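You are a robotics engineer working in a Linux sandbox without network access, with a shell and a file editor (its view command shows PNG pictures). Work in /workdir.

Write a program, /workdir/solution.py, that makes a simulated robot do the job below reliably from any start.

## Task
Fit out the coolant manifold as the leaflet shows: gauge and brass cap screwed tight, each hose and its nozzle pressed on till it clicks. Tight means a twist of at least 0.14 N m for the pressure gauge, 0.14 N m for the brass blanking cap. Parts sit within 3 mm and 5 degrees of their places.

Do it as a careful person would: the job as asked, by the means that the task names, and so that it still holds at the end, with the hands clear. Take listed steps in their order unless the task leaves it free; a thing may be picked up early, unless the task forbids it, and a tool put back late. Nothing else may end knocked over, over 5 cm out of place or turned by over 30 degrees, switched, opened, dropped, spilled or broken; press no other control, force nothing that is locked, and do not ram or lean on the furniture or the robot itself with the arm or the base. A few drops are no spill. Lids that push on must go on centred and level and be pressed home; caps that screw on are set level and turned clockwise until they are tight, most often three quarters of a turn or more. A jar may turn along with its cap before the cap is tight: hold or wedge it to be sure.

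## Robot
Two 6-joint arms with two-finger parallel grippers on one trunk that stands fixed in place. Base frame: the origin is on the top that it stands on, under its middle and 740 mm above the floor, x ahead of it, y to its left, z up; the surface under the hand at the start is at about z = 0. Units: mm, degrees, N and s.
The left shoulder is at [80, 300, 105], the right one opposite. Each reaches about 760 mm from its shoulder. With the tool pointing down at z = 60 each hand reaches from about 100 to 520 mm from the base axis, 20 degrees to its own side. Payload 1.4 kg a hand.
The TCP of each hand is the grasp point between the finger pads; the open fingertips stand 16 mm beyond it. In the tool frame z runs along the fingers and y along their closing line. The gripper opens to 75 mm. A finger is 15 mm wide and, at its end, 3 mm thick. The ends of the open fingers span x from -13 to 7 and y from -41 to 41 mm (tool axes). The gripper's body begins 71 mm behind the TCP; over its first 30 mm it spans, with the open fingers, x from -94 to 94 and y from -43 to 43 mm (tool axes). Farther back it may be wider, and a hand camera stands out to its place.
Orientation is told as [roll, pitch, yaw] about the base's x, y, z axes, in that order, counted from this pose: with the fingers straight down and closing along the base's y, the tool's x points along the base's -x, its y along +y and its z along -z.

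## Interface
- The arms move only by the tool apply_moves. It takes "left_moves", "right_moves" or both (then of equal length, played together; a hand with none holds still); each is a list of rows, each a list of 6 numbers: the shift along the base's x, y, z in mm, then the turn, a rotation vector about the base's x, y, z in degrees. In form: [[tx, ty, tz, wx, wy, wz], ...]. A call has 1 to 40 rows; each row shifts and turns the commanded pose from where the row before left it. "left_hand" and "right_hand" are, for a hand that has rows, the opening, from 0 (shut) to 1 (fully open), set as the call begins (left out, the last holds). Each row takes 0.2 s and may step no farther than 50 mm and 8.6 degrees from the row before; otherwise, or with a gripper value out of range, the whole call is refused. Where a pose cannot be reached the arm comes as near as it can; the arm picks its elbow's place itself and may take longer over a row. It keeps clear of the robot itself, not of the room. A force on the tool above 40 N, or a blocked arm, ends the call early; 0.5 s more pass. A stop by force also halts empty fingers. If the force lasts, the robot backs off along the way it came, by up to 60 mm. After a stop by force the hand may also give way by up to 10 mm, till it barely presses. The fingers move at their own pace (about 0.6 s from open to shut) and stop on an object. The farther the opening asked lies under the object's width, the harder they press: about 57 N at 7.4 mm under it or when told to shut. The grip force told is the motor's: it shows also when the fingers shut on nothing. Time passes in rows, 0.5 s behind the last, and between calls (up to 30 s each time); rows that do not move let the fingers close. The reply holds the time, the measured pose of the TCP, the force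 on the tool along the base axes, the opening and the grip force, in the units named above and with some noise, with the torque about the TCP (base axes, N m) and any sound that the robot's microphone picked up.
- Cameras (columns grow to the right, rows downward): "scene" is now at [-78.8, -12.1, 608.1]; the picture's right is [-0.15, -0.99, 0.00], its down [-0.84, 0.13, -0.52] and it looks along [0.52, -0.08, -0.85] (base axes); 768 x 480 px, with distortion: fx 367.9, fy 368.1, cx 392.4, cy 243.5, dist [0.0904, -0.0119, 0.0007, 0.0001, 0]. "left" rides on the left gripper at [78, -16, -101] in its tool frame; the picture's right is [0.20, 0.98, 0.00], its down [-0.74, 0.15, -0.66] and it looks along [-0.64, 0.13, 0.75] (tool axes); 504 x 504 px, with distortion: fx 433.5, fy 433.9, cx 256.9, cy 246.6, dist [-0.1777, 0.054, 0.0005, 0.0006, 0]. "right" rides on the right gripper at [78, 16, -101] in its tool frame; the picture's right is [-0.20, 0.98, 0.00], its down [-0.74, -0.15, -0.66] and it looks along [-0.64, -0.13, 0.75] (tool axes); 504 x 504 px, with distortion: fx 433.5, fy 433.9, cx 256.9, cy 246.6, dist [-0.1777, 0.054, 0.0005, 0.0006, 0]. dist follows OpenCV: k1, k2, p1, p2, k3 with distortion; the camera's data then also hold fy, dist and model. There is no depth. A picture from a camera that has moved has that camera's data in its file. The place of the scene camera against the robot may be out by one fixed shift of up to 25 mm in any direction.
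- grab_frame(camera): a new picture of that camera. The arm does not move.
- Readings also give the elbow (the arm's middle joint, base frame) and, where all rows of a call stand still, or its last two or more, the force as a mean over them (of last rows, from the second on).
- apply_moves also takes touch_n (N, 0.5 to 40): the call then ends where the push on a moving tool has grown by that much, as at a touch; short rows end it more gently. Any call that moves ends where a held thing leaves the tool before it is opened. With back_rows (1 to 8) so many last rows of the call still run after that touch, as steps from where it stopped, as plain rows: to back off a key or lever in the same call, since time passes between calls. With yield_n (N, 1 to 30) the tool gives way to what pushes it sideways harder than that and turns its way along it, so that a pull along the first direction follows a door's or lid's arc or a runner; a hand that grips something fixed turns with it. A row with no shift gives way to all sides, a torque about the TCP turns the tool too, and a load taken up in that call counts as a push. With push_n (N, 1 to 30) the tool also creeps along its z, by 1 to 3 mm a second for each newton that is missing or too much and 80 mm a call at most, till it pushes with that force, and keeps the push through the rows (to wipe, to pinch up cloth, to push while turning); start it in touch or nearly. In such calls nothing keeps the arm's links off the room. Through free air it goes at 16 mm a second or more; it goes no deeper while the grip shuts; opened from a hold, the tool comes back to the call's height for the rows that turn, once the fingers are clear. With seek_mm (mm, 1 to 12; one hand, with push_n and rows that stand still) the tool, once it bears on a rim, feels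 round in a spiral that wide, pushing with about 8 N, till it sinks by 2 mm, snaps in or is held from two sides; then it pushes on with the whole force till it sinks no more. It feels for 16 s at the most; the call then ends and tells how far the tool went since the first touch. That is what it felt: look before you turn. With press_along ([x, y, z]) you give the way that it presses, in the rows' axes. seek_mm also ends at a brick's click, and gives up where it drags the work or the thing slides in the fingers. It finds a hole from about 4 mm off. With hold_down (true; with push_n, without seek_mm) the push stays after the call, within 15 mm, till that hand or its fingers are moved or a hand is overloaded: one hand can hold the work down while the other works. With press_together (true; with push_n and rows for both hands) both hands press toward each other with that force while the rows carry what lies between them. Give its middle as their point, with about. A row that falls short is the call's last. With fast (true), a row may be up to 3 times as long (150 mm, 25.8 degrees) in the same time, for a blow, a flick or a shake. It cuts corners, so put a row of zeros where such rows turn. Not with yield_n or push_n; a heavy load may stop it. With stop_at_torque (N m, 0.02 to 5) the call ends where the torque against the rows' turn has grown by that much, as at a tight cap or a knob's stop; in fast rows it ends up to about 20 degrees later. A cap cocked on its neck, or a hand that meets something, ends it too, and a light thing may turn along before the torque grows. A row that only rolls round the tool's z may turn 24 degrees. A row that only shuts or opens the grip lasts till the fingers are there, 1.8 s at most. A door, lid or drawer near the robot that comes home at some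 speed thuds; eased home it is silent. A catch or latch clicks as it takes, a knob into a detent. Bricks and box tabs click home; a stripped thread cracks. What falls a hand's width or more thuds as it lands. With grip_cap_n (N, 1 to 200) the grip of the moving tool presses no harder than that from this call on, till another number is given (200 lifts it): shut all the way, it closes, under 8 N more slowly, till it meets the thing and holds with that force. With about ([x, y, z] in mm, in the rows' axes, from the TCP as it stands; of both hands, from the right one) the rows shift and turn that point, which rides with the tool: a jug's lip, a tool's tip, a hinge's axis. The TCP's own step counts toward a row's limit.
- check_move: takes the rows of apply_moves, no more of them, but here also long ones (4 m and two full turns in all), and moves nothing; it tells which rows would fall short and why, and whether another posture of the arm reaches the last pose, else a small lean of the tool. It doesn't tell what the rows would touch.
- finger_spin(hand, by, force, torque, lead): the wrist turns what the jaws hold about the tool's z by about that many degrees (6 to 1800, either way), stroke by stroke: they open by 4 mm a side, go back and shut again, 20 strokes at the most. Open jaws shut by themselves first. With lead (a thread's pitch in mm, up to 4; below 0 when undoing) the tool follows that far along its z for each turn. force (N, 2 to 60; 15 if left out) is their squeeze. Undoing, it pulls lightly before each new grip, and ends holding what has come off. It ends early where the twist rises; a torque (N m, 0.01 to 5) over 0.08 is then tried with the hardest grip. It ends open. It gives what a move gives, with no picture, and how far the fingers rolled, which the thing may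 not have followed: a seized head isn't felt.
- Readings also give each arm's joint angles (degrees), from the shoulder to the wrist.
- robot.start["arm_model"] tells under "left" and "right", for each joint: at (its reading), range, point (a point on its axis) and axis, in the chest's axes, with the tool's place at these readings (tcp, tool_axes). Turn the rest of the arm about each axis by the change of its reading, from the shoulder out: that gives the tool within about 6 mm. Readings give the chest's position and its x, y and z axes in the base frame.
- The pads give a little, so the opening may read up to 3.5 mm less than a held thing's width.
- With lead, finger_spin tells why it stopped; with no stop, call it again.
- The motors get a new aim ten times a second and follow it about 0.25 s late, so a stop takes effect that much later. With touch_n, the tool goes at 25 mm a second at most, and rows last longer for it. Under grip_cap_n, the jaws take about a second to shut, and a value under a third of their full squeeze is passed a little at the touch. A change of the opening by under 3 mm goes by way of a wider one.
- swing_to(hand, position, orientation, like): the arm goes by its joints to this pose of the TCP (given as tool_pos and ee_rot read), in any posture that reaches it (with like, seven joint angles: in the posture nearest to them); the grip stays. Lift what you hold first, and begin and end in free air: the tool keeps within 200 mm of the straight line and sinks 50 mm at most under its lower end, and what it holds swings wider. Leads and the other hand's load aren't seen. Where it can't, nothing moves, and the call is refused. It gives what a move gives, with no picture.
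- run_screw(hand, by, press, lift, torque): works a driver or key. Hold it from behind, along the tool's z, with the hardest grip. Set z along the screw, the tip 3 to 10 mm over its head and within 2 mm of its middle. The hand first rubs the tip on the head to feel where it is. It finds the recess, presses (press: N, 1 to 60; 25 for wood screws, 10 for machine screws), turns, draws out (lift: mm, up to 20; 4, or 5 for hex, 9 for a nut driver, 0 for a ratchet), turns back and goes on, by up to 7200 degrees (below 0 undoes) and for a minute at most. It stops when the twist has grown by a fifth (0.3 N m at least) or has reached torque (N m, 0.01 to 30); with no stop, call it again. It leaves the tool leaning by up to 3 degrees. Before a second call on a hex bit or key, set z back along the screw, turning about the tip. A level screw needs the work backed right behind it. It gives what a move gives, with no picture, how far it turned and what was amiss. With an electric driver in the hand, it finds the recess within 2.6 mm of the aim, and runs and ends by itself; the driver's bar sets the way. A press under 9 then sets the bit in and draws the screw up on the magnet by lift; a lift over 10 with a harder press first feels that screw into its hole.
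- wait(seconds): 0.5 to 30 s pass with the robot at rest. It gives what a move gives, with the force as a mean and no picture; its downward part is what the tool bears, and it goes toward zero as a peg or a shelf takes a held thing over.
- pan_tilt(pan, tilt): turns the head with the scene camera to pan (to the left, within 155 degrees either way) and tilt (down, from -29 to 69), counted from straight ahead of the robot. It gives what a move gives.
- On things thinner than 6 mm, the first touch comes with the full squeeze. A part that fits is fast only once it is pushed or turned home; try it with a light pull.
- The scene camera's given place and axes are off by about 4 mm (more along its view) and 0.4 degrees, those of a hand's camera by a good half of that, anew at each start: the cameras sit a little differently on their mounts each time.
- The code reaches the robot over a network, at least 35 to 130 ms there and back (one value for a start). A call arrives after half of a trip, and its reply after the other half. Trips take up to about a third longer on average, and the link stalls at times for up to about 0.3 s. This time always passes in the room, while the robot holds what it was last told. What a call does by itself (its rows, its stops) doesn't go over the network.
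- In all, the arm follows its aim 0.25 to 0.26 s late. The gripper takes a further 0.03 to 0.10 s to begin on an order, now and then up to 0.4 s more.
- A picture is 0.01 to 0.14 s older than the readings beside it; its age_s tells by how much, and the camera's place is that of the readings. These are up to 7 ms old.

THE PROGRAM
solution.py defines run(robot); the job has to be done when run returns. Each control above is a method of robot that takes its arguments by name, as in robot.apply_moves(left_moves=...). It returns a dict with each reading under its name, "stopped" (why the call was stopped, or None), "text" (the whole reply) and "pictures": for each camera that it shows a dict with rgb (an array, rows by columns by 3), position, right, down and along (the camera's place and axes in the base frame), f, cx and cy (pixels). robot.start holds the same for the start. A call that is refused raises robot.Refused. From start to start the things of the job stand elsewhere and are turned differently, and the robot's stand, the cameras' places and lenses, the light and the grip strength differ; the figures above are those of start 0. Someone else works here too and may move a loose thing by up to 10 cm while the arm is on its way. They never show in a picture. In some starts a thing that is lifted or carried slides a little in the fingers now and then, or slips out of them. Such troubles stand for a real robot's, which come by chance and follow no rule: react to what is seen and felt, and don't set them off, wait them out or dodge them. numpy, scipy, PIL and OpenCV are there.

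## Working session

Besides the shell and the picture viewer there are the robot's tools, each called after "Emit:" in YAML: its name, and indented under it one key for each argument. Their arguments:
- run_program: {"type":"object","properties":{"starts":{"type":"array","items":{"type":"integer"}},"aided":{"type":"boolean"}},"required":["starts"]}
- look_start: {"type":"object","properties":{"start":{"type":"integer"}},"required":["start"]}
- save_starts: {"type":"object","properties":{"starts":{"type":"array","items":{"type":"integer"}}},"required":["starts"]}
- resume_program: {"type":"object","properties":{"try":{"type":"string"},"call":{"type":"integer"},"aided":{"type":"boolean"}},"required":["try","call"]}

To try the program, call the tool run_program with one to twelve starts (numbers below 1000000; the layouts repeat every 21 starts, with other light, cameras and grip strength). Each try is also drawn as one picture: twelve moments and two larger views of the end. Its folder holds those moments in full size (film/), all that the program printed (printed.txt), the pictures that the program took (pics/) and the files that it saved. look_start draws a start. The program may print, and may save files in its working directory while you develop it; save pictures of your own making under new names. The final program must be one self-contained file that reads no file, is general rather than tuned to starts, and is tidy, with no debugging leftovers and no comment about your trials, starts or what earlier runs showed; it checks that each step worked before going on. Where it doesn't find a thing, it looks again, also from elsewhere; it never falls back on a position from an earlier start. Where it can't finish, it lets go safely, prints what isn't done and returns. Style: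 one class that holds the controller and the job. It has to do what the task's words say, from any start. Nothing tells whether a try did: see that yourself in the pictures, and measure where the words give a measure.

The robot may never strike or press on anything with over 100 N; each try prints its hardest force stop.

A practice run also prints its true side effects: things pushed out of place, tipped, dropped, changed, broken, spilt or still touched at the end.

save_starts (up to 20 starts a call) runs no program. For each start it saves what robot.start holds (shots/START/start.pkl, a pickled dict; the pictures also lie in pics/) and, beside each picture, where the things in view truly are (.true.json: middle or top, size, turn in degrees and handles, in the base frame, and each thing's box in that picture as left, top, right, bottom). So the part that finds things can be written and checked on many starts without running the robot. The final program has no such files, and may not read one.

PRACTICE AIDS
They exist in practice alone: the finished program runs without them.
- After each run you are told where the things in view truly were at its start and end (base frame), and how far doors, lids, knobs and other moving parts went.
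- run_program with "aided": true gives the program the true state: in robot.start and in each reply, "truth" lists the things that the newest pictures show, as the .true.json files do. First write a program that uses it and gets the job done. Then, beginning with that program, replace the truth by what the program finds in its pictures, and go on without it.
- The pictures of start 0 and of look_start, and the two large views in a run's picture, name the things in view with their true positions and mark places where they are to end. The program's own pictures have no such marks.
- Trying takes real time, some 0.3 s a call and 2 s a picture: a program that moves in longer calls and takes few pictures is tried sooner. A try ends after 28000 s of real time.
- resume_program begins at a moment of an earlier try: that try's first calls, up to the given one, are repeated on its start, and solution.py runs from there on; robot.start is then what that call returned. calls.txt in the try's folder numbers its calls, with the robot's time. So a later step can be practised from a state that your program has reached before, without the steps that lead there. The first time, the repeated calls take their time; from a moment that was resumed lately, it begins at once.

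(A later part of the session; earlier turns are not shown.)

```bash
cd /workdir; cat dev/src/k_job.py | head -420
```

```text
    # ------------------------------------------------------------ keeping track of the loose parts

    def known(self, part):
        return next((thing for thing in self.loose if thing.sure and thing.part.name == part.name), None)

    def forget(self, *things):
        self.loose = [thing for thing in self.loose if not any(thing is gone for gone in things)]

    def note(self, found):
        """Takes in what a picture showed. A colour whose parts are all known leaves no room for guesses."""
        for new in sorted(found, key=lambda thing: -thing.score):
            rival = self.known(new.part)
            if new.sure and rival and apart(new, rival) > 25:
                min(new, rival, key=lambda thing: thing.score).sure = False
            near = [old for old in self.loose
                    if apart(new, old) < (15 if old.sure and new.sure and old is not rival else 25)]
            if all(new.sure and (old is rival or not old.sure or old.score < new.score) for old in near):
                new.looks = max([new.looks] + [old.looks for old in near], key=len)
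                self.forget(*near)
                self.loose.append(new)
        self.forget(*(thing for thing in self.loose if is_nut(thing, self.loose)))
        for parts in FAMILIES.values():
            if all(self.known(part) or self.is_fitted(part) for part in parts):
                self.forget(*(old for old in self.loose if not old.sure and old.part.colour == parts[0].colour))

    def survey(self, heading=0, pan=0):
        """Looks over the bench from the head. A part that is not where it was is no longer sure."""
        self.park(self.other(self.main))
        self.park(self.main, heading)
        self.turn_head(self.head + [pan, 0])
        view = self.scene_view()
        self.map_bench(view)
        found = self.parts_in(view, False)
        view.depth[manifold_mask(view, MANIFOLD_BLOCKS)] = 0
        for thing in self.loose:
            thing.looks = thing.looks * (not thing.sure)
            if thing.sure and in_sight(view, middle_of(thing) + 15 * circle(4)).all():
                thing.sure = any(apart(thing, new) < 30 for new in found)
        self.note(found)

    def look_at(self, point, earlier=(), towards=None):
        """Takes a close look at a point, past the things round it, and from a new side or the one asked for."""
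        for arm, back in product((self.main, self.other(self.main)), (0, 70)):
            joints, sight = self.viewpoints(arm, point, 180 + back, 260 + back)
            if len(joints):
                break
        else:
            raise Setback("no hand can look there")
        self.park(self.other(arm))
        if not arm.sights:
            self.learn_arm(arm)
            return self.look_at(point, earlier, towards)
        side = unit(sight * [1, 1, 0])
        cost = 6 * abs(unit(sight)[:, 2] + .72) + length(joints - self.joints(arm)) / 150
        cost += sum(3 * ramp(angle_between(side, before), 70, 0) for before in earlier)
        cost += 0 if towards is None else angle_between(side, towards) / 5
        blockers = [middle_of(thing) for thing in self.loose + self.fitted] + [[0, y, 0] for y in range(-120, 121, 40)]
        for offset in (np.array(blockers) - point) * [1, 1, 0]:
            cost += 2 * ramp(length(np.cross(side, offset)), 35, 15) * (20 < length(offset) < 85)
        order = np.argsort(cost)
        side = side[order[self.travel(arm, joints[order])]]
        view = self.hand_view(arm)
        self.map_bench(view, True)
        view.side, view.found = side, self.parts_in(view, True)
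        for new in view.found:
            new.sure = new.sure or any(agree(new, old) for old in self.loose)
        return view

    def inspect(self, thing):
        """Looks at a thing closely; it is forgotten if nothing like it shows there."""
        earlier, thing.looks = thing.looks, thing.looks + [Z]
        view = self.look_at(middle_of(thing), earlier)
        alike = [new for new in view.found if apart(new, thing) < 45]
        if alike or in_sight(view, middle_of(thing)[None]).all():
            self.forget(thing)
        for new in alike:
            new.looks = earlier + [view.side]
        self.note(view.found)

    def hiding_places(self):
        """Where a part may be that the head does not see: by the arm's foot, behind the manifold, anywhere."""
        by_foot = sorted(self.main.stand[:3, 3] * [1, 1, 0] + 110 * circle(5), key=length)
        rest = [(x, y, 0) for x in (-80, 160, -200) for y in (-100, 100, -240, 240)]
        return np.array([*by_foot[:3], *((50, y, 0) for y in (-140, 0, 140)), *by_foot[3:], *rest]) + 15 * Z

    def search_seat(self, part):
        """A part that slipped from the fingers may have stayed on its seat, where it is not yet fast."""
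        if not part.base or self.is_fitted(part.base):
            views = [self.look_at(part.seat + 15 * Z, towards=turn(angle * Z) @ X) for angle in (30, -30)]
            share, pose = self.presence(seated(part), views)
            if share > .6:
                self.loose.append(standing(part, part.seat))
                self.loose[-1].pose, self.loose[-1].stands, self.loose[-1].looks = shifted(pose, 4 * Z), False, [Z]

    def search_at(self, place):
        self.note(self.look_at(place).found)

    def locate(self, part):
        """Finds a part, and has a fresh close look at it and at whatever is only guessed at nearby."""
        self.survey()
        places = [(self.search_at, place) for place in self.hiding_places()]
        searches = [(self.survey, 50), (self.survey, -50), *places[:6], (self.search_seat, part),
                    (self.survey, 0, 45), (self.survey, 0, -45), *places[6:]]
        reach = WORKPLACE - 30
        for _ in range(60):
            thing = self.known(part)
            if thing:
                ends = np.array([middle_of(thing), part.seat])[:, :2]
                doubts = [other for other in self.loose if not other.looks and (
                    other is thing or not other.sure and length(ends - middle_of(other)[:2]).min() < 110)]
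                if not doubts:
                    return thing
            else:
                doubts = [guess for guess in self.loose if not guess.sure and guess.part.colour == part.colour
                          and len(guess.looks) < 3 and length(middle_of(guess)) < reach]
            with suppress(Setback):
                if doubts:
                    self.inspect(min(doubts, key=lambda it: (len(it.looks), it.part is not part, -it.match)))
                elif searches:
                    search, *arguments = searches.pop(0)
                    reach += 10
                    search(*arguments)
                else:
                    break
        self.failed_searches.append(part.name)
        raise Setback("it is not to be found")

    # ------------------------------------------------------------ choosing how to take and to put

    def strain(self, arm, poses, opening, tips=True):
        """What each series of tool poses costs in closeness to things and to the joints' ends."""
        joints, hand = joints_for(arm, poses), hand_balls(arm, opening) * [1, 1, 1, 1.15]
        room = joint_room(arm, joints).min(-1)
        cost = np.full(room.shape, np.inf)
        usable = (room > 3) & (abs(np.diff(joints, axis=-2)) < 60).all((-1, -2))
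        if usable.any():
            gaps = self.gaps(arm, joints[usable], hand[tips | (hand[:, 2] < -15)]).min(-2)
            clash = np.maximum(.5 - gaps[:, 1:], 0).sum(-1)
            cost[usable] = (12 * ramp(gaps[:, 0], 5, -5) ** 2 + 3 * ramp(gaps[:, 1], 5, 0) ** 2
                            + 12 * (ramp(gaps[:, 2:], 16, 0) ** 3).sum(-1) + 3 * ramp(room[usable], 20, 0) ** 2
                            + BARRED * (clash > 0) + 4 * clash)
            sight = moved(poses[usable][:, 3], ball_chain(arm.mount[:3, 3], PINCH, 6, 12)[2:9])
            blind = [part_gap(sight, thing) for thing in self.loose + self.fitted] + [block_gap(sight, *MANIFOLD_BLOCKS[0])]
            cost[usable] += 4 * ramp(np.array(blind), 6, -4).sum(0)
        return cost

    def takings(self, arm, thing, leans, heights):
        """Grips on a part and their costs: the best of each side and lean, narrowed down in a few rounds."""
        part, tilt = thing.part, angle_between(thing.pose[:3, 2], Z)
        low, high = np.array([[-200, leans[0], heights[0], -4], [200, leans[1], heights[1], 4]])
        tried = self.random.uniform(low, high, (6000, 4))
        for spread in (1, .5, 0):
            heading, lean, height, short = tried.T
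            short = np.maximum(short, 0)
            grips = frame(tool_rotation(heading, lean), np.outer(height, Z)) @ frame(position=-PINCH - np.outer(short, Z))
            tools = thing.pose @ grips
            likely = np.flatnonzero((tools[:, 2, 2] < -.45) & (abs(tools[:, 2, 1]) < .5)
                                    & (joint_room(arm, joints_for(arm, tools)) > 3))[:400]
            cost = (((lean - 28 * (not part.threaded)) / 22) ** 2).clip(max=6) + .3 * short + 40 * tools[:, 2, 1] ** 2
            cost += part.threaded * (tilt > 25) * np.maximum(abs(lean) - tilt + 45, 0) / 3
            cost += sum(12 * (length(step_between(failed, tools)) < 30) for failed in self.failed_grips)
            cost = cost[likely] + self.strain(arm, way_in(part, thing.pose, grips[likely], lifted), opening_for(part))
            order = np.argsort(cost)
            kinds = np.round(tried[likely[order], :2] / [25, 12])
            order = order[np.sort(np.unique(kinds, axis=0, return_index=True)[1])[:40]]
            if not spread or not len(order):
                break
            tried = np.tile(tried[likely[order]], (20, 1))
            tried[len(order):] += self.random.normal(0, spread, tried[len(order):].shape) * [8, 5, 3, 2]
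            tried = tried.clip(low, high)
        order = order[cost[order] < BARRED]
        return grips[likely[order]], cost[order]

    def seatings(self, arm, part, grips):
        """The part's poses on its seat, and what each of them costs with each grip."""
        poses = frame(turn(np.outer(TURNS, Z)), part.seat)
        return poses, self.strain(arm, way_in(part, poses, grips[:, None], raised), opening_for(part))

    def restings(self, arm, part, grip, berth):
        """Poses in which the part may be let go on a berth, and their costs: least if it will stand."""
        tilts = np.arange(-180, 180, 6)
        rotations = turn(np.outer(tilts, unit(grip[:3, 1] * [1, 1, 0])))
        rest = part.falls_to[abs(tilts)]
        tipping = np.where(rest > 0, 45, np.sum(part.falls_to == 0))
        cost = 14 * ((abs(tilts) - rest) / tipping) ** 2 + berth.detour * (rest > 0) + 30 * (rest > 170)
        usable = ((rotations @ grip[:3, 2])[:, 2] < -.33) & (part.falls_to[(abs(tilts) * 1.15).clip(max=180).astype(int)] == rest)
        chosen = best_first(np.arange(len(tilts)), cost + BARRED * ~usable)[:6]
        poses = resting_pose(part, turn(np.outer(TURNS[::2], Z)) @ rotations[chosen, None], berth.spot)
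        askew = (1 - unit(poses[..., :3, 2] * [1, 1, 0]) @ berth.along) * (rest[chosen, None] > 0)
        cost = cost[chosen, None] + 25 * askew + self.strain(arm, way_in(part, poses, grip, raised), opening_for(part))
        return poses.reshape(-1, 4, 4), cost.ravel()

    def stroke(self, arm, part, grip):
        """The longest clear clockwise turn of the hand over the part's nipple, as its first and last angle."""
        free = self.seatings(arm, part, grip[None])[1][0] < 9
        runs = np.array([np.cumprod(np.roll(free, -i)).sum() for i in range(len(free))])
        last = TURNS[runs.argmax()]
        return last + (runs.max() - 1) * (TURNS[1] - TURNS[0]), last

    @contextmanager
    def at_turn_of(self, thing, there=True):
        """Has the bench and the manifold as they will be when it is this part's turn."""
        loose, fitted = self.loose, self.fitted
        earlier = list(takewhile(lambda part: part.name != thing.part.name, PARTS))
        self.fitted = fitted + [seated(part) for part in earlier if not self.is_fitted(part)]
        self.loose = [thing] * there + [other for other in loose if not other.sure
                                        or other.part.name != thing.part.name and not self.is_fitted(other.part)]
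        try:
            yield
        finally:
            self.loose, self.fitted = loose, fitted

    def direct(self, thing):
        """The grips with which the main arm can take a part straight to its seat, and the least cost."""
        part = thing.part
        if part.threaded and thing.pose[2, 2] < .99:
            return [], BARRED
        with self.at_turn_of(thing):
            grips, cost = self.takings(self.main, thing, (0, 0) if part.threaded else (-85, 85), part.hold)
            if len(grips) and part.threaded:
                cost += BARRED * (np.subtract(*self.stroke(self.main, part, grips[0])) < 40)
            elif len(grips):
                cost += self.seatings(self.main, part, grips)[1].min(1) + 45 * has_fallen(thing)
        return best_first(grips, cost), cost.min(initial=BARRED)

    def berths(self, place):
        """A few bare spots where the main arm works well, not far from a place, and how a part is best laid there."""
        spots = self.random.uniform([-300, -350, 0], [200, 350, 0], (2000, 3))
        outward = (spots - self.main.stand[:3, 3]) * [1, 1, 0]
        room = np.min([on_map(self.clutter[LOW], spots), on_map(self.clutter[BULKY], spots) - 60,
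                       on_map(self.clutter[TALL], spots) - 90, length(np.maximum(abs(spots) - [60, 145, 0], 0)),
                       length(spots - self.trunk(self.main)[0, :3]) - 130,
                       *(length((spots - middle_of(other))[:, :2]) - 25 for other in self.loose)], 0)
        cost = 300 * ramp(room, 70, 30) + 3 * np.maximum(abs(length(outward) - 270) - 80, 0) + length(spots - place) / 3
        cost += 1e4 * (room < 25)
        for _ in range(4):
            best = cost.argmin()
            cost += 1e4 * (length(spots - spots[best]) < 60)
            yield Bag(spot=spots[best], along=unit(np.cross(Z, outward[best])), onward=0, detour=30)

    def shift(self, arm, thing, berths):
        """The arm's cheapest way to put a part on one of these berths, with the cost of going on from there."""
        part, best = thing.part, Bag(cost=np.inf)
        holds = {"blue": [(part.hold[0], part.height - 14)], "orange": [part.hold, (part.height - 9, part.height - 4)]}
        for heights in holds.get(part.colour, [part.hold]):
            grips, cost = self.takings(arm, thing, (-180, 180) if has_fallen(thing) else (-60, 66), heights)
            for berth in berths if len(grips) else ():
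                total = cost[:16] + [self.restings(arm, part, grip, berth)[1].min(initial=BARRED) for grip in grips[:16]]
                if total.min() + berth.onward < best.cost - 3:
                    best = Bag(do=self.relocate, arm=arm, thing=thing, grips=best_first(grips[:16], total), berth=berth,
                               cost=total.min() + berth.onward)
        return best

    def lay_for_standing(self, part, berth, berths):
        """The berth with the better way round to lay a part on it, and what it then costs to stand it up elsewhere."""
        others, ways = [Bag(**{**vars(other), "detour": BARRED}) for other in berths if other is not berth], []
        for along in (berth.along, -berth.along):
            thing = lying(part, resting_pose(part, swing(X, along) @ turn(part.falls_to[90] * Y), berth.spot))
            with self.at_turn_of(thing):
                cost = self.shift(self.main, thing, others).cost
            ways.append(Bag(spot=berth.spot, along=along, onward=0, detour=12 + min(cost, 50)))
        return min(ways, key=lambda way: way.detour)

    def removal(self, thing, limit):
        """A way to put a part on a handier spot that costs less than the limit; or None.

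        A part that cannot be stood there at once is first laid so that it can be stood up next.
        """
        berths, best = list(self.berths(middle_of(thing))), None
        for berth in berths:
            berth.onward, berth.detour = self.direct(standing(thing.part, berth.spot))[1], BARRED
        for lay in (False, True):
            if lay and limit > (20 if has_fallen(thing) else 60):
                berths = [self.lay_for_standing(thing.part, berth, berths) for berth in berths]
            elif lay:
                break
            for arm in (self.main, self.other(self.main)):
                move = self.shift(arm, thing, berths)
                if move.cost < limit:
                    best, limit = move, move.cost - 18
        return best

    def pushes(self, arm, thing, shift):
        """Series of tool poses in which the shut fingers come down behind a part and shift it, and their costs.

        Where there is no room behind it, the fingertips feel their way onto its far shoulder.
        """
        part, way, axis = thing.part, unit(shift), thing.pose[:3, 2]
        *angles, gap, height = self.random.uniform([-180, -30, -110, -3, 4], [180, 55, 110, 14, 10], (3000, 5)).T
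        behind = abs(way @ axis) * part.height / 2 + length(np.cross(way, axis)) * part.radius + gap
        tips = middle_of(thing) * [1, 1, 0] - np.outer(behind, way) + np.outer(height, Z)
        steps = np.array([45 * Z, 20 * Z, 0 * Z, shift / 2, shift, shift + 45 * Z])
        poses = frame(tool_rotation(*angles)[:, None], tips[:, None] + steps) @ frame(position=-FINGERTIP * Z)
        likely = np.flatnonzero(joint_room(arm, joints_for(arm, poses[:, 2])) > 3)[:300]
        poses, gap = poses[likely], gap[likely]
        feeling = self.strain(arm, poses, 0, tips=False) + 4 * abs(gap) + 30 * (poses[:, 2, :3, 2] @ way).clip(max=0) ** 2 + 25
        return poses, np.minimum(self.strain(arm, poses, 0) + abs(gap - 11) / 2, feeling)

    def sweep(self, thing):
        """A way to push a part that no hand can grip to where one can, or at least nearer; or None."""
        part, best, limit = thing.part, None, 1.5 * BARRED
        for shift in np.vstack([45 * circle(8), 100 * circle(8)]):
            trail = moved(shifted(thing.pose, np.outer([0, .2, .6, 1], shift)), part_balls(part))
            with self.at_turn_of(thing, there=False):
                gaps = np.array(self.things_gaps(trail, trail)[2:] + [on_map(self.clutter[LOW], trail).min(-1) - 6])
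                if (gaps < np.minimum(gaps[:, :1] - 1, 1)).any():
                    continue
                ways = [(arm, *self.pushes(arm, thing, shift)) for arm in self.arms]
            arm, poses, cost = min(ways, key=lambda way: way[2].min(initial=BARRED))
            pushed = lying(part, shifted(thing.pose, shift))
            far = length(middle_of(pushed) - self.main.stand[:3, 3])
            total = cost.min(initial=BARRED) + max(far - 300, 0) / 12 + 30 * ramp(gaps[:, -1].min(), 30, 0)
            if total < limit and (cost < BARRED).any():
                with self.at_turn_of(pushed):
                    total += min(self.takings(each, pushed, (-180, 180), part.hold)[1].min(initial=45) for each in self.arms)
                if total < limit:
                    best, limit = Bag(do=self.rake, arm=arm, thing=thing, poses=best_first(poses, cost), pushed=pushed), total
        return best

    def clearing(self, thing):
        """A move that frees a part which no hand can grip: of a loose part round it or its seat, or a push; or None."""
        loose, ends, ranks = self.loose, np.array([middle_of(thing), thing.part.seat]), []
        for other in loose:
            distance = length(ends - middle_of(other)).min()
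            if other.sure and other is not thing and distance < 130:
                self.loose = [it for it in loose if it is not other]
                ranks.append((self.direct(thing)[1] >= BARRED and not self.removal(thing, BARRED), distance, other))
                self.loose = loose
        for doubtful, _, other in sorted(ranks, key=lambda rank: rank[:2]):
            move = None if doubtful and has_fallen(thing) else self.removal(other, BARRED)
            if move:
                return move
        return self.sweep(thing)

    # ------------------------------------------------------------ handling

    def sight_again(self, arm, thing, near):
        """Looks at the part ahead of the fingers, and gives its pose as the arm's readings have it.

        Where the picture is not plain, it can only nudge what the earlier look has told.
        """
        view = self.hand_view(arm)
        self.veil_known(view, self.fitted + self.loose, thing)
        family = next(name for name, parts in FAMILIES.items() if any(part is thing.part for part in parts))
        evidence, again = evidence_for(view, family), Bag(**vars(thing))
        fit_resting(view, again, (14, 9, 6, 4, 3, 2))
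        grade(view, evidence, again, 1)
        if clarity(again) < 1.3 and not near:
            allowed = length(floor_of(view, middle_of(thing)[2]) - middle_of(thing)) < 45
            found = find_parts(view, family, [thing.part], allowed, True)
            again = max([again] + found, key=clarity)
        if clarity(again) < 1.25 or again.shown < .65:
            fit = fit_part(view, thing.part, thing.pose, (.6, .6, .2, .3, .3, .3), (6, 4, 3, 2))
            again.pose = fit.pose
            grade(view, evidence, again, 1)
            if again.shown > .15 and again.fill < 0 and fit.share < .5:
                raise Setback("it is not where it was")
        axis = again.pose[:3, 2]
        if axis @ thing.pose[:3, 2] < .85:
            raise Setback("it lies otherwise than it seemed")
        thing.pose = frame(swing(thing.pose[:3, 2], axis) @ thing.pose[:3, :3], again.pose[:3, 3])
        return inverse(view.drift) @ thing.pose

    def grasp(self, arm, thing, grips):
        """Closes the fingers on a part with the first of these grips that can be reached."""
        part = thing.part
        self.park(self.other(arm))
        self.act(arm, STILL[:1], opening_for(part))
        grip = grips[self.travel(arm, joints_for(arm, way_in(part, thing.pose, grips, lifted)))]
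        self.failed_grips.append(thing.pose @ grip)
        for near, back in enumerate((16, 0)):
            pose = thing.pose if self.is_fitted(part) else self.sight_again(arm, thing, near)
            goal = pose @ grip @ frame(position=-back * Z)
            if self.glide(arm, goal, 8, touch_n=9) and length((self.tool(arm) - goal)[:3, 3]) > 5:
                raise Setback("the fingers met something")
            self.settle(arm, goal, 1.3)
        self.act(arm, STILL[:1], 0)
        narrowest = 2 * np.interp(carry(grip, [PINCH])[0, 2] + 5, *part.profile.T[::-1])
        if not max(narrowest - 5, SHUT) < self.opening(arm) < 2 * part.radius + 2.5:
            raise Setback("the fingers did not close on it")
        self.failed_grips.pop()
        arm.held = Bag(part=part, pose=inverse(grip), spread=(1.5, .7, 1.5, .5, .6 if thing.stands else 4, .5))

    def pick(self, arm, thing, grips):
        self.grasp(arm, thing, grips)
        self.forget(thing)
        goal = lifted(self.tool(arm))
        self.glide(arm, shifted(self.tool(arm), 15 * Z), 8)
        self.glide(arm, goal, 8, 2)
        self.check_hold(arm, self.hand_view(arm))

    def check_hold(self, arm, view):
        """Sees how the part sits between the fingers, in which it may have slid or turned."""
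        held, part = arm.held, arm.held.part
        if self.opening(arm) < SHUT:
            arm.held = None
            raise Setback("it slipped out of the fingers")
        own = Bag(**{**vars(view), "pose": true_mount(arm, arm.calibration), "depth": view.depth.copy()})
        alike = [moved(inverse(view.tool) @ other.pose, part_balls(other.part) + [0, 0, 0, 2])
                 for other in self.loose + self.fitted if other.sure and other.part.colour == part.colour]
        veil(own, np.vstack([hand_balls(arm, self.opening(arm)), *alike]))
        own.depth[(own.depth < FAR) | manifold_mask(view, SPIGOT_BLOCKS * (part.colour == "orange"))] = 0
        steady = fit_part(own, part, held.pose, held.spread, (7, 4, 3, 2, 2))
        pinch = frame(position=PINCH)
        slips = nudged(pinch, SLIPS) @ inverse(pinch) @ held.pose
        slid = max((fit_part(own, part, pose, (4, 1, 4, 1, 6, 1), (10, 6, 4, 3, 2, 2)) for pose in slips),
                   key=lambda fit: fit.good)
        fits = steady, fit_part(own, part, steady.pose, (.6, .4, .6, .4, 1.5, .4), (7, 4, 3, 2, 2)), slid
        held.pose = next(fit.pose for fit in fits if 1.2 * fit.good + 5 >= max(other.good for other in fits))
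        held.spread = np.full(6, .1)

    def bring(self, arm, poses):
        """Carries the held part over the first of these poses that can be reached, and gives that pose."""
        tools = poses @ inverse(arm.held.pose)
        return poses[self.travel(arm, joints_for(arm, np.stack([raised(tools), tools], 1)))]

    def line_up(self, arm, gap):
        """Brings the held part upright to this gap above what it goes on, by eye."""
        part = arm.held.part
```

```bash
cd /workdir; cat dev/src/k_job.py | tail -n +421
```

```text
        for attempt in range(4):
            view = self.hand_view(arm)
            self.check_hold(arm, view)
            seat = part.seat
            if part.base:
                base = next(thing for thing in self.fitted if thing.part is part.base)
                self.veil_known(view, self.fitted, base)
                fit = fit_part(view, base.part, base.pose, (2, 2, 1, .7, .7, .7))
                if fit.share > .6:
                    seat = carry(fit.pose, [part.seat - base.part.seat])[0]
            now = view.tool @ arm.held.pose
            wanted = aligned(now, Z, seat + (OVERLAP + gap) * Z)
            if length(step_between(now, wanted) * [1, 1, .4, .5, .5, .5]) < 1.3:
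                break
            goal = inverse(view.drift) @ wanted @ inverse(arm.held.pose)
            self.glide(arm, goal, 8)
            self.settle(arm, goal)
        return seat - (view.drift @ self.tool(arm) - self.tool(arm))[:3, 3]

    def foot(self, arm):
        return (self.tool(arm) @ arm.held.pose)[:3, 3]

    def ease(self, arm, axis=Z):
        """Takes the strain off the held part and puts its axis right, for the arm bends as it presses."""
        for _ in range(7):
            now, force = self.tool(arm) @ arm.held.pose, self.force(arm)
            if length(force) < 3 and angle_between(now[:3, 2], axis) < .8:
                break
            goal = aligned(now, axis, now[:3, 3] + .8 * force * (length(force) > 2)) @ inverse(arm.held.pose)
            self.glide(arm, goal, 8, 2)

    def let_go(self, arm, axis=Z):
        """Opens, and draws the fingers back the way they point."""
        part, grip = arm.held.part, inverse(arm.held.pose)
        self.ease(arm, axis)
        self.act(arm, STILL[:1], opening_for(part))
        arm.held = None
        self.glide(arm, self.tool(arm) @ frame(position=-standoff(part, grip) * Z), 8, 2)

    def set_down(self, arm, berth):
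        part = arm.held.part
        pose = self.bring(arm, best_first(*self.restings(arm, part, inverse(arm.held.pose), berth)))
        self.check_hold(arm, self.hand_view(arm))
        goal = aligned(self.tool(arm) @ arm.held.pose, pose[:3, 2], pose[:3, 3] + 7 * Z) @ inverse(arm.held.pose)
        if not self.glide(arm, goal, 8, touch_n=8):
            self.settle(arm, goal, 1.5)
        self.act(arm, STILL[:10], push_n=3, press_along=DOWN)
        lies = part.falls_to[int(angle_between(pose[:3, 2], Z))]
        self.loose.append(lying(part, pose) if lies else standing(part, self.foot(arm) * [1, 1, 0]))
        self.let_go(arm, pose[:3, 2])

    def relocate(self, move):
        self.pick(move.arm, move.thing, move.grips)
        self.set_down(move.arm, move.berth)

    def rake(self, move):
        arm = move.arm
        self.park(self.other(arm))
        self.act(arm, STILL[:1], 0)
        poses = move.poses[self.travel(arm, joints_for(arm, move.poses))]
        poses = inverse(self.hand_view(arm).drift) @ poses
        self.settle(arm, poses[0], 1.3)
        for pose in poses[2], poses[4]:
            self.glide(arm, pose, 8, touch_n=8)
        self.forget(move.thing)
        self.loose.append(move.pushed)
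        self.glide(arm, shifted(self.tool(arm), 45 * Z), 8, 2)

    def press_on(self, arm):
        part = arm.held.part
        poses, cost = self.seatings(arm, part, inverse(arm.held.pose)[None])
        self.bring(arm, best_first(poses, cost[0]))
        for attempt in range(4):
            seat = self.line_up(arm, 3)
            self.act(arm, STILL[:15], push_n=15 + 2 * attempt, press_along=DOWN, **seeking(attempt))
            if "snap" in self.reading["text"]:
                return
            self.ease(arm)
            self.glide(arm, shifted(self.tool(arm), 12 * Z), 8, 2)
        raise Setback("it does not click")

    def twist(self, arm, goal, angle, **options):
        """Turns the tool clockwise about the upright through the held part's seat, and sinks with the thread."""
        part = arm.held.part
        angles = np.linspace(0, angle, 2 + int(abs(angle) / 15))[1:]
        about = frame(position=part.seat)
        poses = about @ frame(turn(np.outer(-angles, Z)), np.outer(-angles * PITCH / 360, Z)) @ inverse(about) @ goal
        joints = joints_for(arm, np.concatenate([goal[None], poses]))
        return self.act(arm, self.rows_along(arm, joints[1:] - joints[0] + self.joints(arm)), **options)

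    def screw_on(self, arm):
        part = arm.held.part
        first, last = self.stroke(arm, part, inverse(arm.held.pose))
        first = min(first, last + 170)
        self.bring(arm, frame(turn(np.outer(np.arange(first, last + 20, -10), Z)), part.seat))
        for attempt in range(4):
            seat = self.line_up(arm, 2)
            self.act(arm, STILL[:12], push_n=5, press_along=DOWN, **seeking(attempt))
            if self.foot(arm)[2] < seat[2] + 6.2:
                break
            self.ease(arm)
            self.glide(arm, shifted(self.tool(arm), 10 * Z), 8, 2)
        else:
            raise Setback("it does not go on its nipple")
        grip, width, turned, slow = inverse(arm.held.pose), self.opening(arm), 0, 0

        def angle():
            """The part's turn on its seat, as the grip gives it, near the stroke."""
            now = (self.tool(arm) @ arm.held.pose)[:2, 0]
            return (np.degrees(np.arctan2(now[1], now[0])) - last + 90) % 360 + last - 90

        while turned < 1600:
            before = angle()
            if before < last + 4:
                self.ease(arm)
                self.act(arm, STILL[:1], opening_for(part))
                self.twist(arm, self.tool(arm), before - first)
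                height = max(4.5 - turned * PITCH / 360, 0)
                with suppress(Setback):
                    self.settle(arm, frame(turn(first * Z), seat + height * Z) @ grip, 1)
                self.act(arm, STILL[:1], 0)
                if abs(self.opening(arm) - width) > 3:
                    arm.held = None
                    raise Setback("it has come off its nipple")
                continue
            if slow:
                self.twist(arm, self.tool(arm), 3)
                self.act(arm, STILL[:2])
                torque = self.reading[arm.side + "_moment"][2]
                if torque > TIGHT:
                    return
                slow = 6 if torque > .1 else slow - 1
            else:
                push = dict(push_n=4, press_along=DOWN) if turned < 60 else {}
                slow = 6 * bool(self.twist(arm, self.tool(arm), before - last, stop_at_torque=.14, **push))
            turned += max(before - angle(), 1)
        raise Setback("it does not get tight")

    # ------------------------------------------------------------ checking the work

    def fills(self, view, thing, poses):
        """For each pose of a part on the manifold: the pixels with its colour, and all its pixels in sight."""
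        self.veil_known(view, self.fitted + self.loose, thing)
        view.depth[view.depth > length(middle_of(thing) - view.pose[:3, 3])] = FAR
        shown = (view.depth == FAR).astype(np.float32)
        images = shown * view.maps[thing.part.colour], shown
        masks = [silhouette(view, thing.part, pose, 1) for pose in poses]
        return np.array([[(patch(image, corner, mask.shape) * mask.clip(0)).sum() for mask, corner in masks] for image in images])

    def presence(self, thing, views):
        """How fully a part's seat shows its colour, and the pose that explains that best.

        The first is nan where the pictures do not tell, as with brass on brass.
        """
        poses = frame(turn(LEANS if thing.part.base else LEANS[:1]), thing.part.seat)
        coloured, shown = sum(self.fills(view, thing, poses) for view in views)
        best = np.argmax(2 * coloured - shown)
        return coloured[best] / shown[best] if shown[best] > 200 and thing.part is not CAP else np.nan, poses[best]

    def axis_of(self, thing, views):
        """A nozzle's axis. Each picture tells only how it leans across the line of sight."""
        normals = list(.15 * thing.pose[:3, :2].T)
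        for view in views:
            self.fills(view, thing, [])
            fit = fit_part(view, thing.part, thing.pose, (2, 2, 2, 5, 5, 5))
            if fit.share > .6 and fit.good > 30:
                normals.append(unit(np.cross(thing.part.seat - view.pose[:3, 3], fit.pose[:3, 2])))
        normals = np.array(normals)
        return unit(np.r_[np.linalg.lstsq(normals[:, :2], -normals[:, 2], rcond=None)[0], 1])

    def review(self):
        """Looks at the work from three sides; notes which parts have come off and how the nozzles lean."""
        self.act(self.main, STILL[:1], 75)
        views = [self.look_at(115 * Z, towards=turn(angle * Z) @ X) for angle in (45, 0, -45)]
        for thing in list(self.fitted):
            share, thing.pose = self.presence(thing, views)
            if share < .35:
                self.fitted = [other for other in self.fitted if thing.part.name not in
                               (other.part.name, other.part.base and other.part.base.name)]
            elif thing.part.base:
                thing.pose = frame(swing(Z, self.axis_of(thing, views)), thing.part.seat)
        return True

    def leaning(self):
        return [thing for thing in self.fitted if angle_between(thing.pose[:3, 2], Z) > 3]

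    def straighten(self, thing):
        """Stands a nozzle upright on its ball, and presses it home again."""
        self.grasp(self.main, thing, self.takings(self.main, thing, (0, 66), thing.part.hold)[0])
        self.ease(self.main)
        self.act(self.main, STILL[:10], push_n=12, press_along=DOWN)
        self.let_go(self.main)
        thing.pose = seated(thing.part).pose

    # ------------------------------------------------------------ the whole job

    def fetch(self, part):
        """Finds a part and the grips that take it to its seat; first moves it, or what is in the way, if need be."""
        for tries_left in range(5, -1, -1):
            thing = self.locate(part)
            grips, cost = self.direct(thing)
            move = self.removal(thing, cost - 8) if cost > 15 and tries_left else None
            if not move and len(grips):
                return thing, grips
            move = move or tries_left and self.clearing(thing)
            if not move:
                break
            if move.arm.sights:
                move.do(move)
            else:
                self.learn_arm(move.arm)
        raise Setback("no hand can get at it")

    def fit(self, part):
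        """Takes a part from the bench to its seat, and sees that it stays there."""
        arm, thing = self.main, seated(part)
        self.pick(arm, *self.fetch(part))
        (self.screw_on if part.threaded else self.press_on)(arm)
        self.fitted.append(thing)
        self.let_go(arm)
        if not part.threaded and self.presence(thing, [self.hand_view(arm)])[0] < .25:
            self.fitted.pop()
            raise Setback("it did not stay on")

    def recover(self):
        """After a setback: nothing stays in the fingers, and they come clear."""
        for arm in self.arms:
            for berth in self.berths(self.tool(arm)[:3, 3]):
                with suppress(*self.troubles):
                    if arm.held and self.opening(arm) > SHUT and not self.is_fitted(arm.held.part):
                        self.set_down(arm, berth)
            held, arm.held = arm.held, None
            with suppress(*self.troubles):
                if self.tool(arm)[2, 3] < 200:
                    self.act(arm, STILL[:1], opening_for(held.part) if held else max(self.opening(arm), 30))
                    self.glide(arm, self.tool(arm) @ frame(position=-40 * Z), 8, 2)

    def attempt(self, step, *arguments):
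        """Does a step; if it fails, says why and makes the hands ready to go on."""
        try:
            return step(*arguments)
        except self.troubles as trouble:
            print(f"Setback in {step.__name__}: {trouble}")
            self.recover()

    def assemble(self, tries):
        """Fits what is missing, in the leaflet's order. Hoses hem the arm in, so later parts are first put handy."""
        for index, part in enumerate(PARTS):
            if part is LONG_HOSE and not self.is_fitted(part):
                for later in PARTS[index + 1:]:
                    if not self.is_fitted(later):
                        self.attempt(self.fetch, later) or self.attempt(self.fetch, later)
            for _ in range(tries):
                ready = not part.base or self.is_fitted(part.base)
                if ready and not self.is_fitted(part) and self.failed_searches.count(part.name) < 3:
                    self.attempt(self.fit, part)

    def work(self):
        if self.attempt(self.begin):
            for tries in (6, 3, 1, 0, 0):
                self.assemble(tries)
                for thing in self.leaning():
                    self.attempt(self.straighten, thing)
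                if self.attempt(self.review) and len(self.fitted) == len(PARTS) and not self.leaning():
                    break
            for arm in self.arms:
                self.attempt(self.park, arm)
        faults = [part.name + " not fitted" for part in PARTS if not self.is_fitted(part)]
        faults += [thing.part.name + " not upright" for thing in self.leaning()]
        print("Not done: " + ", ".join(faults) if faults else "The manifold is fitted out.")


def run(robot):
    Job(robot).work()
```

```bash
cd /workdir; grep -n "" runs/038_start82/log.txt | cut -c1-190 | sed -n 1,110p
```

```text
1:  1 l 14 {'left_hand': 0.67} t 3.4 p [342.9 299.9 434.9] F [-1.3 -1.  -2.5] M [0.05, -0.02, -0.02] o 50.0 0.0 
2:  2 r 14 {'right_hand': 0.67} t 6.8 p [ 343.1 -300.8  435.2] F [ 0.6 -0.5 -1.1] M [-0.05, 0.04, 0.04] o 49.9 0.1 
3:3 scene 0
4:  5 r 13  t 10.6 p [-111.7    3.8  202.2] F [-0.3 -0.4 -0.1] M [0.02, 0.0, -0.01] o 49.9 0.2 
5:6 view 1 right placed [19.9 -1.1  1.4 -3.   3.2  0.7]
6:  8 r 19  t 15.6 p [-20.5  18.7  97.9] F [-0.6 -1.3 -0.3] M [-0.03, 0.02, -0.01] o 49.9 0.1 
7:9 view 2 right placed [ 4.9 -1.3  1.8 -0.2  0.2 -0.2]
8:  11 r 20  t 20.8 p [-90.9 -22.  101.7] F [0.3 0.5 0.3] M [0.0, 0.01, 0.0] o 49.9 0.0 
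9:12 view 3 right placed [ 0.5  1.5 -1.7  0.2  0.3  0.3]
10:  14 r 13  t 24.8 p [-38.8  55.2  89.1] F [-0.3 -0.6 -0.2] M [0.0, 0.02, 0.01] o 49.9 0.1 
11:15 view 4 right placed [ 2.7  2.  -0.2  0.3 -0.5  0.2]
12:  17 r 34  t 32.8 p [-12.  -28.6 146.3] F [0.  0.  0.2] M [0.03, 0.01, -0.02] o 49.9 0.0 
13:18 view 5 right placed [ 0.1  0.1 -0.8  0.3  0.3  0.3]
14:  20 r 32  t 40.4 p [ 10.7  -1.5 105.4] F [-2.3  0.  -0.3] M [-0.03, 0.0, 0.0] o 49.9 0.0 
15:21 view 6 right placed [ 1.6 -0.2  0.5  0.2 -0.2  0. ]
16:==== LOCATE pressure gauge
17:STATE st21.pkl call 21
18:  23 r 19  t 45.4 p [  10.2 -181.3  417.7] F [ 0.3  0.5 -0.2] M [0.01, 0.04, -0.02] o 49.9 0.1 
19:24 scene 7
20:   found pres(103,-2|0.9) pres~180(-86,505|0.8) pres~180(-86,578|0.8) pres~180(-84,655|0.9) bras(98,412|0.6) bras(34,50|0.8) wide(-72,-232|0.8) need(7,-288|0.7) show(-131,-71|0.8) shor~89
21:   loose pres~180(-84,655|0.9) pres(103,-2|0.9) shor~89(-52,-75|0.9) pres~180(-86,578|0.8) pres~180(-86,505|0.8) show(-131,-71|0.8) wide(-72,-232|0.8) medi(133,211|0.8) bras(34,50|0.8) lo
22:  26 r 14  t 51.5 p [ 66.3 -32.5  96.4] F [0.2 0.2 0.9] M [-0.02, 0.02, 0.0] o 49.9 0.1 
23:27 view 8 right - 
24:   found PRES(107,-1|1.9) BRAS(38,50|1.4) medi^(181,216|1.9)
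25:   loose shor~89(-52,-75|0.9) show(-131,-71|0.8) wide(-72,-232|0.8) medi(133,211|0.8) long(187,215|0.7) need(7,-288|0.7) PRES(107,-1|1.9) BRAS(38,50|1.4)
26:DIRECT PRES(107,-1|1.9) 11 cost 1.1 lean 0 h 26 1.0s
27:  28 r 1 {'right_hand': 0.77} t 54.9 p [ 66.4 -32.7  95.9] F [0.1 0.1 0.4] M [-0.01, 0.0, -0.02] o 57.8 0.0 
28:  30 r 19  t 59.7 p [106.7   0.   68. ] F [-0.7 -1.2  0.9] M [0.0, 0.01, -0.01] o 57.8 0.0 
29:31 view 9 right placed [ 0.7  0.7  0.1 -0.1  0.1 -0.1]
30:   grades share 1.00 match 0.91 shown 1.00 fill 0.92 |
31:   again [ 0.6 -1.3 -0.2 -0.1 -0.3  0. ] [107.6  -2.5   0.2]
32:  32 r 3 {'touch_n': 9} t 61.2 p [107.1  -2.9  51.7] F [0.6 0.1 2. ] M [0.0, -0.01, 0.02] o 57.8 0.0 
33:33 view 10 right - 
34:   grades share 1.00 match 0.89 shown 1.00 fill 0.85 |
35:   again [ 0.8 -0.7  0.2 -0.2 -0.4  0. ] [108.4  -3.3   0.4]
36:  34 r 3 {'touch_n': 9} t 62.7 p [108.8  -4.5  35.5] F [-3.2 -0.9  0.1] M [0.06, 0.02, -0.05] o 57.8 0.1 
37:  35 r 1 {'right_hand': 0.0} t 64.3 p [108.7  -5.   34.7] F [ 0.1 -0.5  0.6] M [0.03, 0.0, 0.0] o 38.8 51.5 
38:   grasped lean 0 h 26
39:  36 r 2  t 65.3 p [106.8  -5.6  41.9] up [0.5 0.8] F [ 1.   0.6 -1.5] M [0.02, 0.0, -0.03] o 38.8 51.5 
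40:  37 r 7  t 67.4 p [109.9  -4.7  75.7] up [-0.   0.5] F [ 0.8  0.2 -0.6] M [-0.01, 0.02, -0.02] o 38.8 51.5 
41:38 view 11 right placed [ 1.   0.9 -0.4 -0.   0.   0. ]
42:   hold 51 1.00 51 51 [-0.7 -0.9  0.6] [-1.  -0.7  0.3] foot [108.9  -2.7  41. ] ('true', [448.0, -122.0, 58.0], 0, -130.0)
43:   stroke (np.float64(390.0), np.float64(160.0))
44:  40 r 13  t 72.1 p [  1.1  96.7 107.3] up [-0.4 -0. ] F [-0.8 -0.6 -1.9] M [-0.03, -0.01, 0.05] o 38.8 51.6 
45:41 view 12 right - 
46:   hold 51 1.00 51 51 [ 0.3 -0.2  0.3] [0. 0. 0.] foot [ 1.3 99.2 73. ] ('true', [341.0, -22.0, 89.0], 1, -160.0)
47:  42 r 4  t 73.8 p [ 0.7 97.2 80.4] up [-0.2  0. ] F [ 0.5  0.6 -0.4] M [-0.02, 0.01, 0.02] o 38.8 51.8 
48:  43 r 1  t 74.7 p [ 0.6 97.  78.9] up [-0.1  0.1] F [ 0.   0.  -0.4] M [-0.01, 0.0, 0.02] o 38.8 51.1 
49:44 view 13 right - 
50:   hold 51 1.00 51 51 [ 0.3 -0.2  0.3] [0. 0. 0.] foot [ 0.7 99.3 44.5] ('true', [341.0, -22.0, 61.0], 0, -160.0)
51:  45 r 12 {'push_n': 5, 'press_along': [0, 0, -1]} t 77.9 p [-0.1 98.7 73.4] up [ 0.  -0.5] F [3.3 2.8 4.5] M [-0.39, 0.89, -0.03] o 38.8 51.6 
52:  46 r 25 {'stop_at_torque': 0.14, 'push_n': 4, 'press_along': [0, 0, -1]} t 85.2 p [ -1.8 102.3  72.7] up [-0.1 -0.7] F [0.6 0.3 2.8] M [-0.44, 0.29, 0.09] o 38.5 51.0 
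53:  47 r 1 {'right_hand': 0.77} t 86.2 p [  2.1 103.2  72.6] up [-0.7 -1.2] F [0.1 0.9 0.7] M [0.02, 0.02, 0.02] o 57.8 0.0 
54:  48 r 25  t 92.0 p [-4.9 93.4 64.2] up [-0.1  0.6] F [2.9 2.8 0.8] M [0.02, 0.08, 0.0] o 57.8 0.1 
55:  49 r 1  t 92.9 p [-1.7 98.3 74.3] up [-0.1 -0.4] F [-1.2 -3.2 -0.9] M [0.04, 0.0, 0.04] o 57.8 0.0 
56:  50 r 1  t 93.8 p [ 0.5 97.5 72.5] up [-0.1 -0.2] F [-0.9 -3.  -0.7] M [0.0, 0.0, -0.01] o 57.8 0.0 
57:  51 r 1 {'right_hand': 0.0} t 95.3 p [ 0.5 97.8 72.8] up [0. 0.] F [-1.8 -1.3 -0.5] M [0.21, -0.29, 0.04] o 38.7 51.7 
58:  52 r 25 {'stop_at_torque': 0.14} t 100.9 p [ -1.6 102.4  72.2] up [ 0.2 -0.2] F [-0.5 -1.2  1.3] M [0.28, -0.43, 0.06] o 38.7 52.2 
59:  53 r 1 {'right_hand': 0.77} t 102.0 p [ -1.  102.6  73.3] up [-0.2 -0.6] F [0.3 0.2 0.5] M [0.01, 0.03, 0.0] o 57.5 0.1 
60:  54 r 25  t 107.6 p [ 2.1 95.4 69.6] up [0.2 0.4] F [-0.3 -0.9  0.8] M [0.09, -0.03, -0.05] o 57.5 0.1 
61:  55 r 1  t 108.5 p [ 0.7 97.9 72.5] up [-0.  -0.3] F [1.1 2.2 0.5] M [-0.01, 0.02, -0.02] o 57.5 0.0 
62:  56 r 1  t 109.3 p [ 0.4 97.7 72.3] up [ 0.  -0.1] F [0.6 0.3 0.4] M [0.02, -0.01, -0.02] o 57.5 0.1 
63:  57 r 1 {'right_hand': 0.0} t 110.8 p [-0.4 97.2 72.4] up [ 0.3 -0.1] F [ 0.1 -1.2 -0.1] M [0.17, 0.08, -0.01] o 38.6 51.6 
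64:  58 r 25 {'stop_at_torque': 0.14} t 116.5 p [ -2.  104.2  72. ] up [ 0.5 -0. ] F [0.8 1.7 0.3] M [0.26, -0.05, 0.1] o 38.6 51.7 
65:  59 r 1 {'right_hand': 0.77} t 117.5 p [ -1.6 104.8  72. ] up [ 0.6 -0.3] F [ 0.9 -0.1  0. ] M [0.03, 0.02, 0.05] o 57.4 0.0 
66:  60 r 25  t 123.2 p [ 1.8 93.4 71.6] up [0.4 0.4] F [ 0.8 -0.2  0.9] M [0.02, 0.0, -0.01] o 57.4 0.0 
67:  61 r 1  t 124.0 p [-0.7 98.1 70.8] up [ 0.  -0.1] F [-0.7 -2.3  0.1] M [0.0, -0.01, 0.02] o 57.4 0.0 
68:  62 r 1 {'right_hand': 0.0} t 125.6 p [-0.5 97.9 70.8] up [-0.2 -0.2] F [-0.8 -0.2 -0.1] M [0.07, 0.01, 0.05] o 38.7 51.5 
69:  63 r 25 {'stop_at_torque': 0.14} t 131.2 p [ -0.8 102.3  70.3] up [1.  0.4] F [-0.2  0.6  0.2] M [0.52, -0.63, 0.04] o 38.7 51.9 
70:  64 r 3  t 132.4 p [ -1.8 103.4  70. ] up [0.5 0.1] F [2.  1.5 1.7] M [-0.34, 0.59, 0.06] o 38.7 52.1 
71:  65 r 3  t 133.8 p [ -1.8 103.5  70.1] up [0.4 0. ] F [1.7 0.4 0. ] M [-0.18, 0.33, 0.04] o 38.7 52.3 
72:  66 r 1 {'right_hand': 0.77} t 134.8 p [ -1.1 103.3  69.6] up [-0.1  0.4] F [-0.2 -0.2  0.6] M [-0.02, 0.0, 0.01] o 57.9 0.0 
73:  67 r 25  t 140.4 p [ 3.6 96.9 72.3] up [1.5 0.1] F [ 0.4 -0.7 -0.1] M [-0.01, 0.0, -0.02] o 57.9 0.1 
74:  68 r 1  t 141.4 p [-0.3 97.5 70.6] up [ 0.2 -0.3] F [3.  3.1 1. ] M [0.02, 0.01, -0.03] o 57.9 0.0 
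75:  69 r 1 {'right_hand': 0.0} t 142.9 p [-0.5 97.9 70.2] up [ 0.1 -0.2] F [-0.3 -0.7  0. ] M [0.05, -0.06, 0.0] o 38.8 51.3 
76:  70 r 25 {'stop_at_torque': 0.14} t 148.6 p [ -1.9 103.4  69.6] up [0.6 0.3] F [ 0.7  1.6 -0.2] M [0.39, -0.41, 0.04] o 38.8 51.7 
77:  71 r 1 {'right_hand': 0.77} t 149.6 p [ -1.4 102.7  69.6] up [0.7 0.5] F [ 0.6 -0.3  0.2] M [0.01, -0.01, 0.05] o 57.6 0.1 
78:  72 r 25  t 155.3 p [ 3.3 96.6 71.3] up [0.  0.1] F [ 1.2 -0.9 -0.2] M [0.0, 0.0, -0.03] o 57.6 0.1 
79:  73 r 1  t 156.2 p [-0.1 97.5 69.3] up [ 0.1 -0. ] F [ 1.2 -0.5 -0.2] M [0.01, 0.01, 0.0] o 57.6 0.1 
80:  74 r 1 {'right_hand': 0.0} t 157.8 p [ 0.  97.4 69.3] up [-0.  -0.3] F [2.2 1.3 1.7] M [-0.25, 0.44, -0.06] o 38.8 51.6 
81:  75 r 25 {'stop_at_torque': 0.14} t 163.4 p [ -1.8 103.7  68.6] up [0.5 0.2] F [ 1.4  2.1 -0.4] M [0.02, -0.09, 0.07] o 38.8 52.1 
82:  76 r 1 {'right_hand': 0.77} t 164.4 p [ -2.7 102.8  68.4] up [0.4 0.7] F [-0.1 -0.1 -0.5] M [0.03, 0.01, 0.02] o 57.9 0.1 
83:  77 r 25  t 170.1 p [ 3.6 97.  70. ] up [ 0.1 -0.1] F [2.9 3.7 0.9] M [0.02, 0.0, 0.01] o 57.9 0.2 
84:  78 r 1  t 170.9 p [ 1.4 96.7 69. ] up [ 0.1 -0.3] F [2.2 3.9 0.4] M [-0.04, 0.03, -0.05] o 57.9 0.1 
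85:  79 r 1  t 171.8 p [-1.3 98.1 68.5] up [-0.1 -0.1] F [ 0.8 -0.1 -0.2] M [0.01, 0.01, -0.02] o 57.9 0.1 
86:  80 r 1 {'right_hand': 0.0} t 173.3 p [-0.8 98.  68.3] up [-0.2 -0. ] F [-1.1 -1.3 -1.2] M [0.11, 0.01, 0.0] o 39.0 52.0 
87:  81 r 25 {'stop_at_torque': 0.14} t 175.8 p [-2.3 98.3 68.1] up [0.  0.1] F [-0.9  1.3  0. ] M [-0.3, -0.17, -0.14] o 38.8 52.3 ['stopped in row 9 (right hand): the torque grew by the am
88:  82 r 1  t 176.7 p [-1.8 97.6 68.1] up [-0.   0.1] F [ 0.7 -1.2  0.6] M [0.0, 0.06, 0.21] o 38.9 51.8 
89:  83 r 2  t 177.7 p [-1.9 97.8 68.2] up [-0.   0.1] F [-0.3 -0.2 -0.3] M [0.02, 0.03, 0.21] o 38.9 52.2 
90:  84 r 1  t 178.6 p [-1.9 97.8 68.3] up [0.  0.2] F [-0.5 -2.4  0.1] M [0.49, 0.09, 0.26] o 38.9 52.0 
91:  85 r 2  t 179.6 p [-1.9 97.7 68.2] up [0.  0.2] F [-0.8 -1.3  1. ] M [0.25, 0.08, 0.2] o 38.9 51.8 
92:  86 r 1  t 180.6 p [-1.4 97.8 68.6] up [-0.1  0.2] F [2.3 2.5 0.7] M [0.11, 0.27, 0.17] o 38.9 52.0 
93:  87 r 2  t 181.6 p [-1.8 98.  68.3] up [0.  0.2] F [1.5 0.4 0. ] M [0.06, 0.16, 0.24] o 38.9 51.8 
94:  88 r 1  t 182.4 p [-1.8 97.5 68.1] up [-0.   0.2] F [-0.9 -2.9  0.2] M [0.07, 0.42, 0.28] o 38.9 51.9 
95:  89 r 2  t 183.5 p [-1.9 98.  68.2] up [-0.   0.1] F [ 1.1  0.3 -0.5] M [0.08, 0.19, 0.25] o 38.9 52.3 
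96:  90 r 1  t 184.3 p [-1.6 98.  68.4] up [-0.1 -0. ] F [2.4 2.3 2.2] M [-0.11, 0.28, 0.6] o 38.9 52.3 
97:  91 r 2  t 185.3 p [-1.7 97.9 68.3] up [-0.1 -0. ] F [ 2.8 -0.2  1.4] M [0.19, 0.36, 0.57] o 38.9 51.8 
98:TIGHT turned 1079 foot [ 0.1 99.9 34. ] [0.19, 0.36, 0.57]
99:  92 r 3  t 186.6 p [-1.7 97.6 68.2] up [ 0. -0.] F [-1.1 -1.4  0.7] M [0.09, 0.03, 0.57] o 38.9 51.6 
100:  93 r 1 {'right_hand': 0.77} t 187.7 p [-1.9 99.2 68.4] up [ 0.1 -0. ] F [-0.8 -0.5  0.2] M [-0.01, -0.03, 0.01] o 57.9 0.0 
101:  94 r 6  t 189.6 p [ -0.2  98.9 101.2] F [-1.2 -1.4 -0.7] M [0.01, 0.01, 0.03] o 57.9 0.0 
102:==== LOCATE brass blanking cap
103:STATE st94.pkl call 94
104:  96 r 19  t 194.3 p [  12.3 -180.3  419.5] F [-0.3  0.3 -0.3] M [-0.02, -0.02, 0.0] o 57.9 0.1 
105:97 scene 14
106:   found bras(98,412|0.6) wide(-72,-232|0.8) need(7,-288|0.7) show(-131,-71|0.8) shor~89(-52,-75|0.9) long(187,215|0.7) medi(133,211|0.8)
107:   loose shor~89(-52,-75|0.9) show(-131,-71|0.8) wide(-72,-232|0.8) medi(133,211|0.8) long(187,215|0.7) need(7,-288|0.7) BRAS(38,50|1.4)
108:  99 r 19  t 200.3 p [ 39.5 -15.6  94.9] F [-0.3  0.  -0.3] M [-0.02, -0.02, -0.01] o 57.9 0.1 
109:100 view 15 right placed [ 1.  -0.8 -0.3 -0.2 -0.  -0.1]
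110:   found BRAS(38,49|1.8)
```

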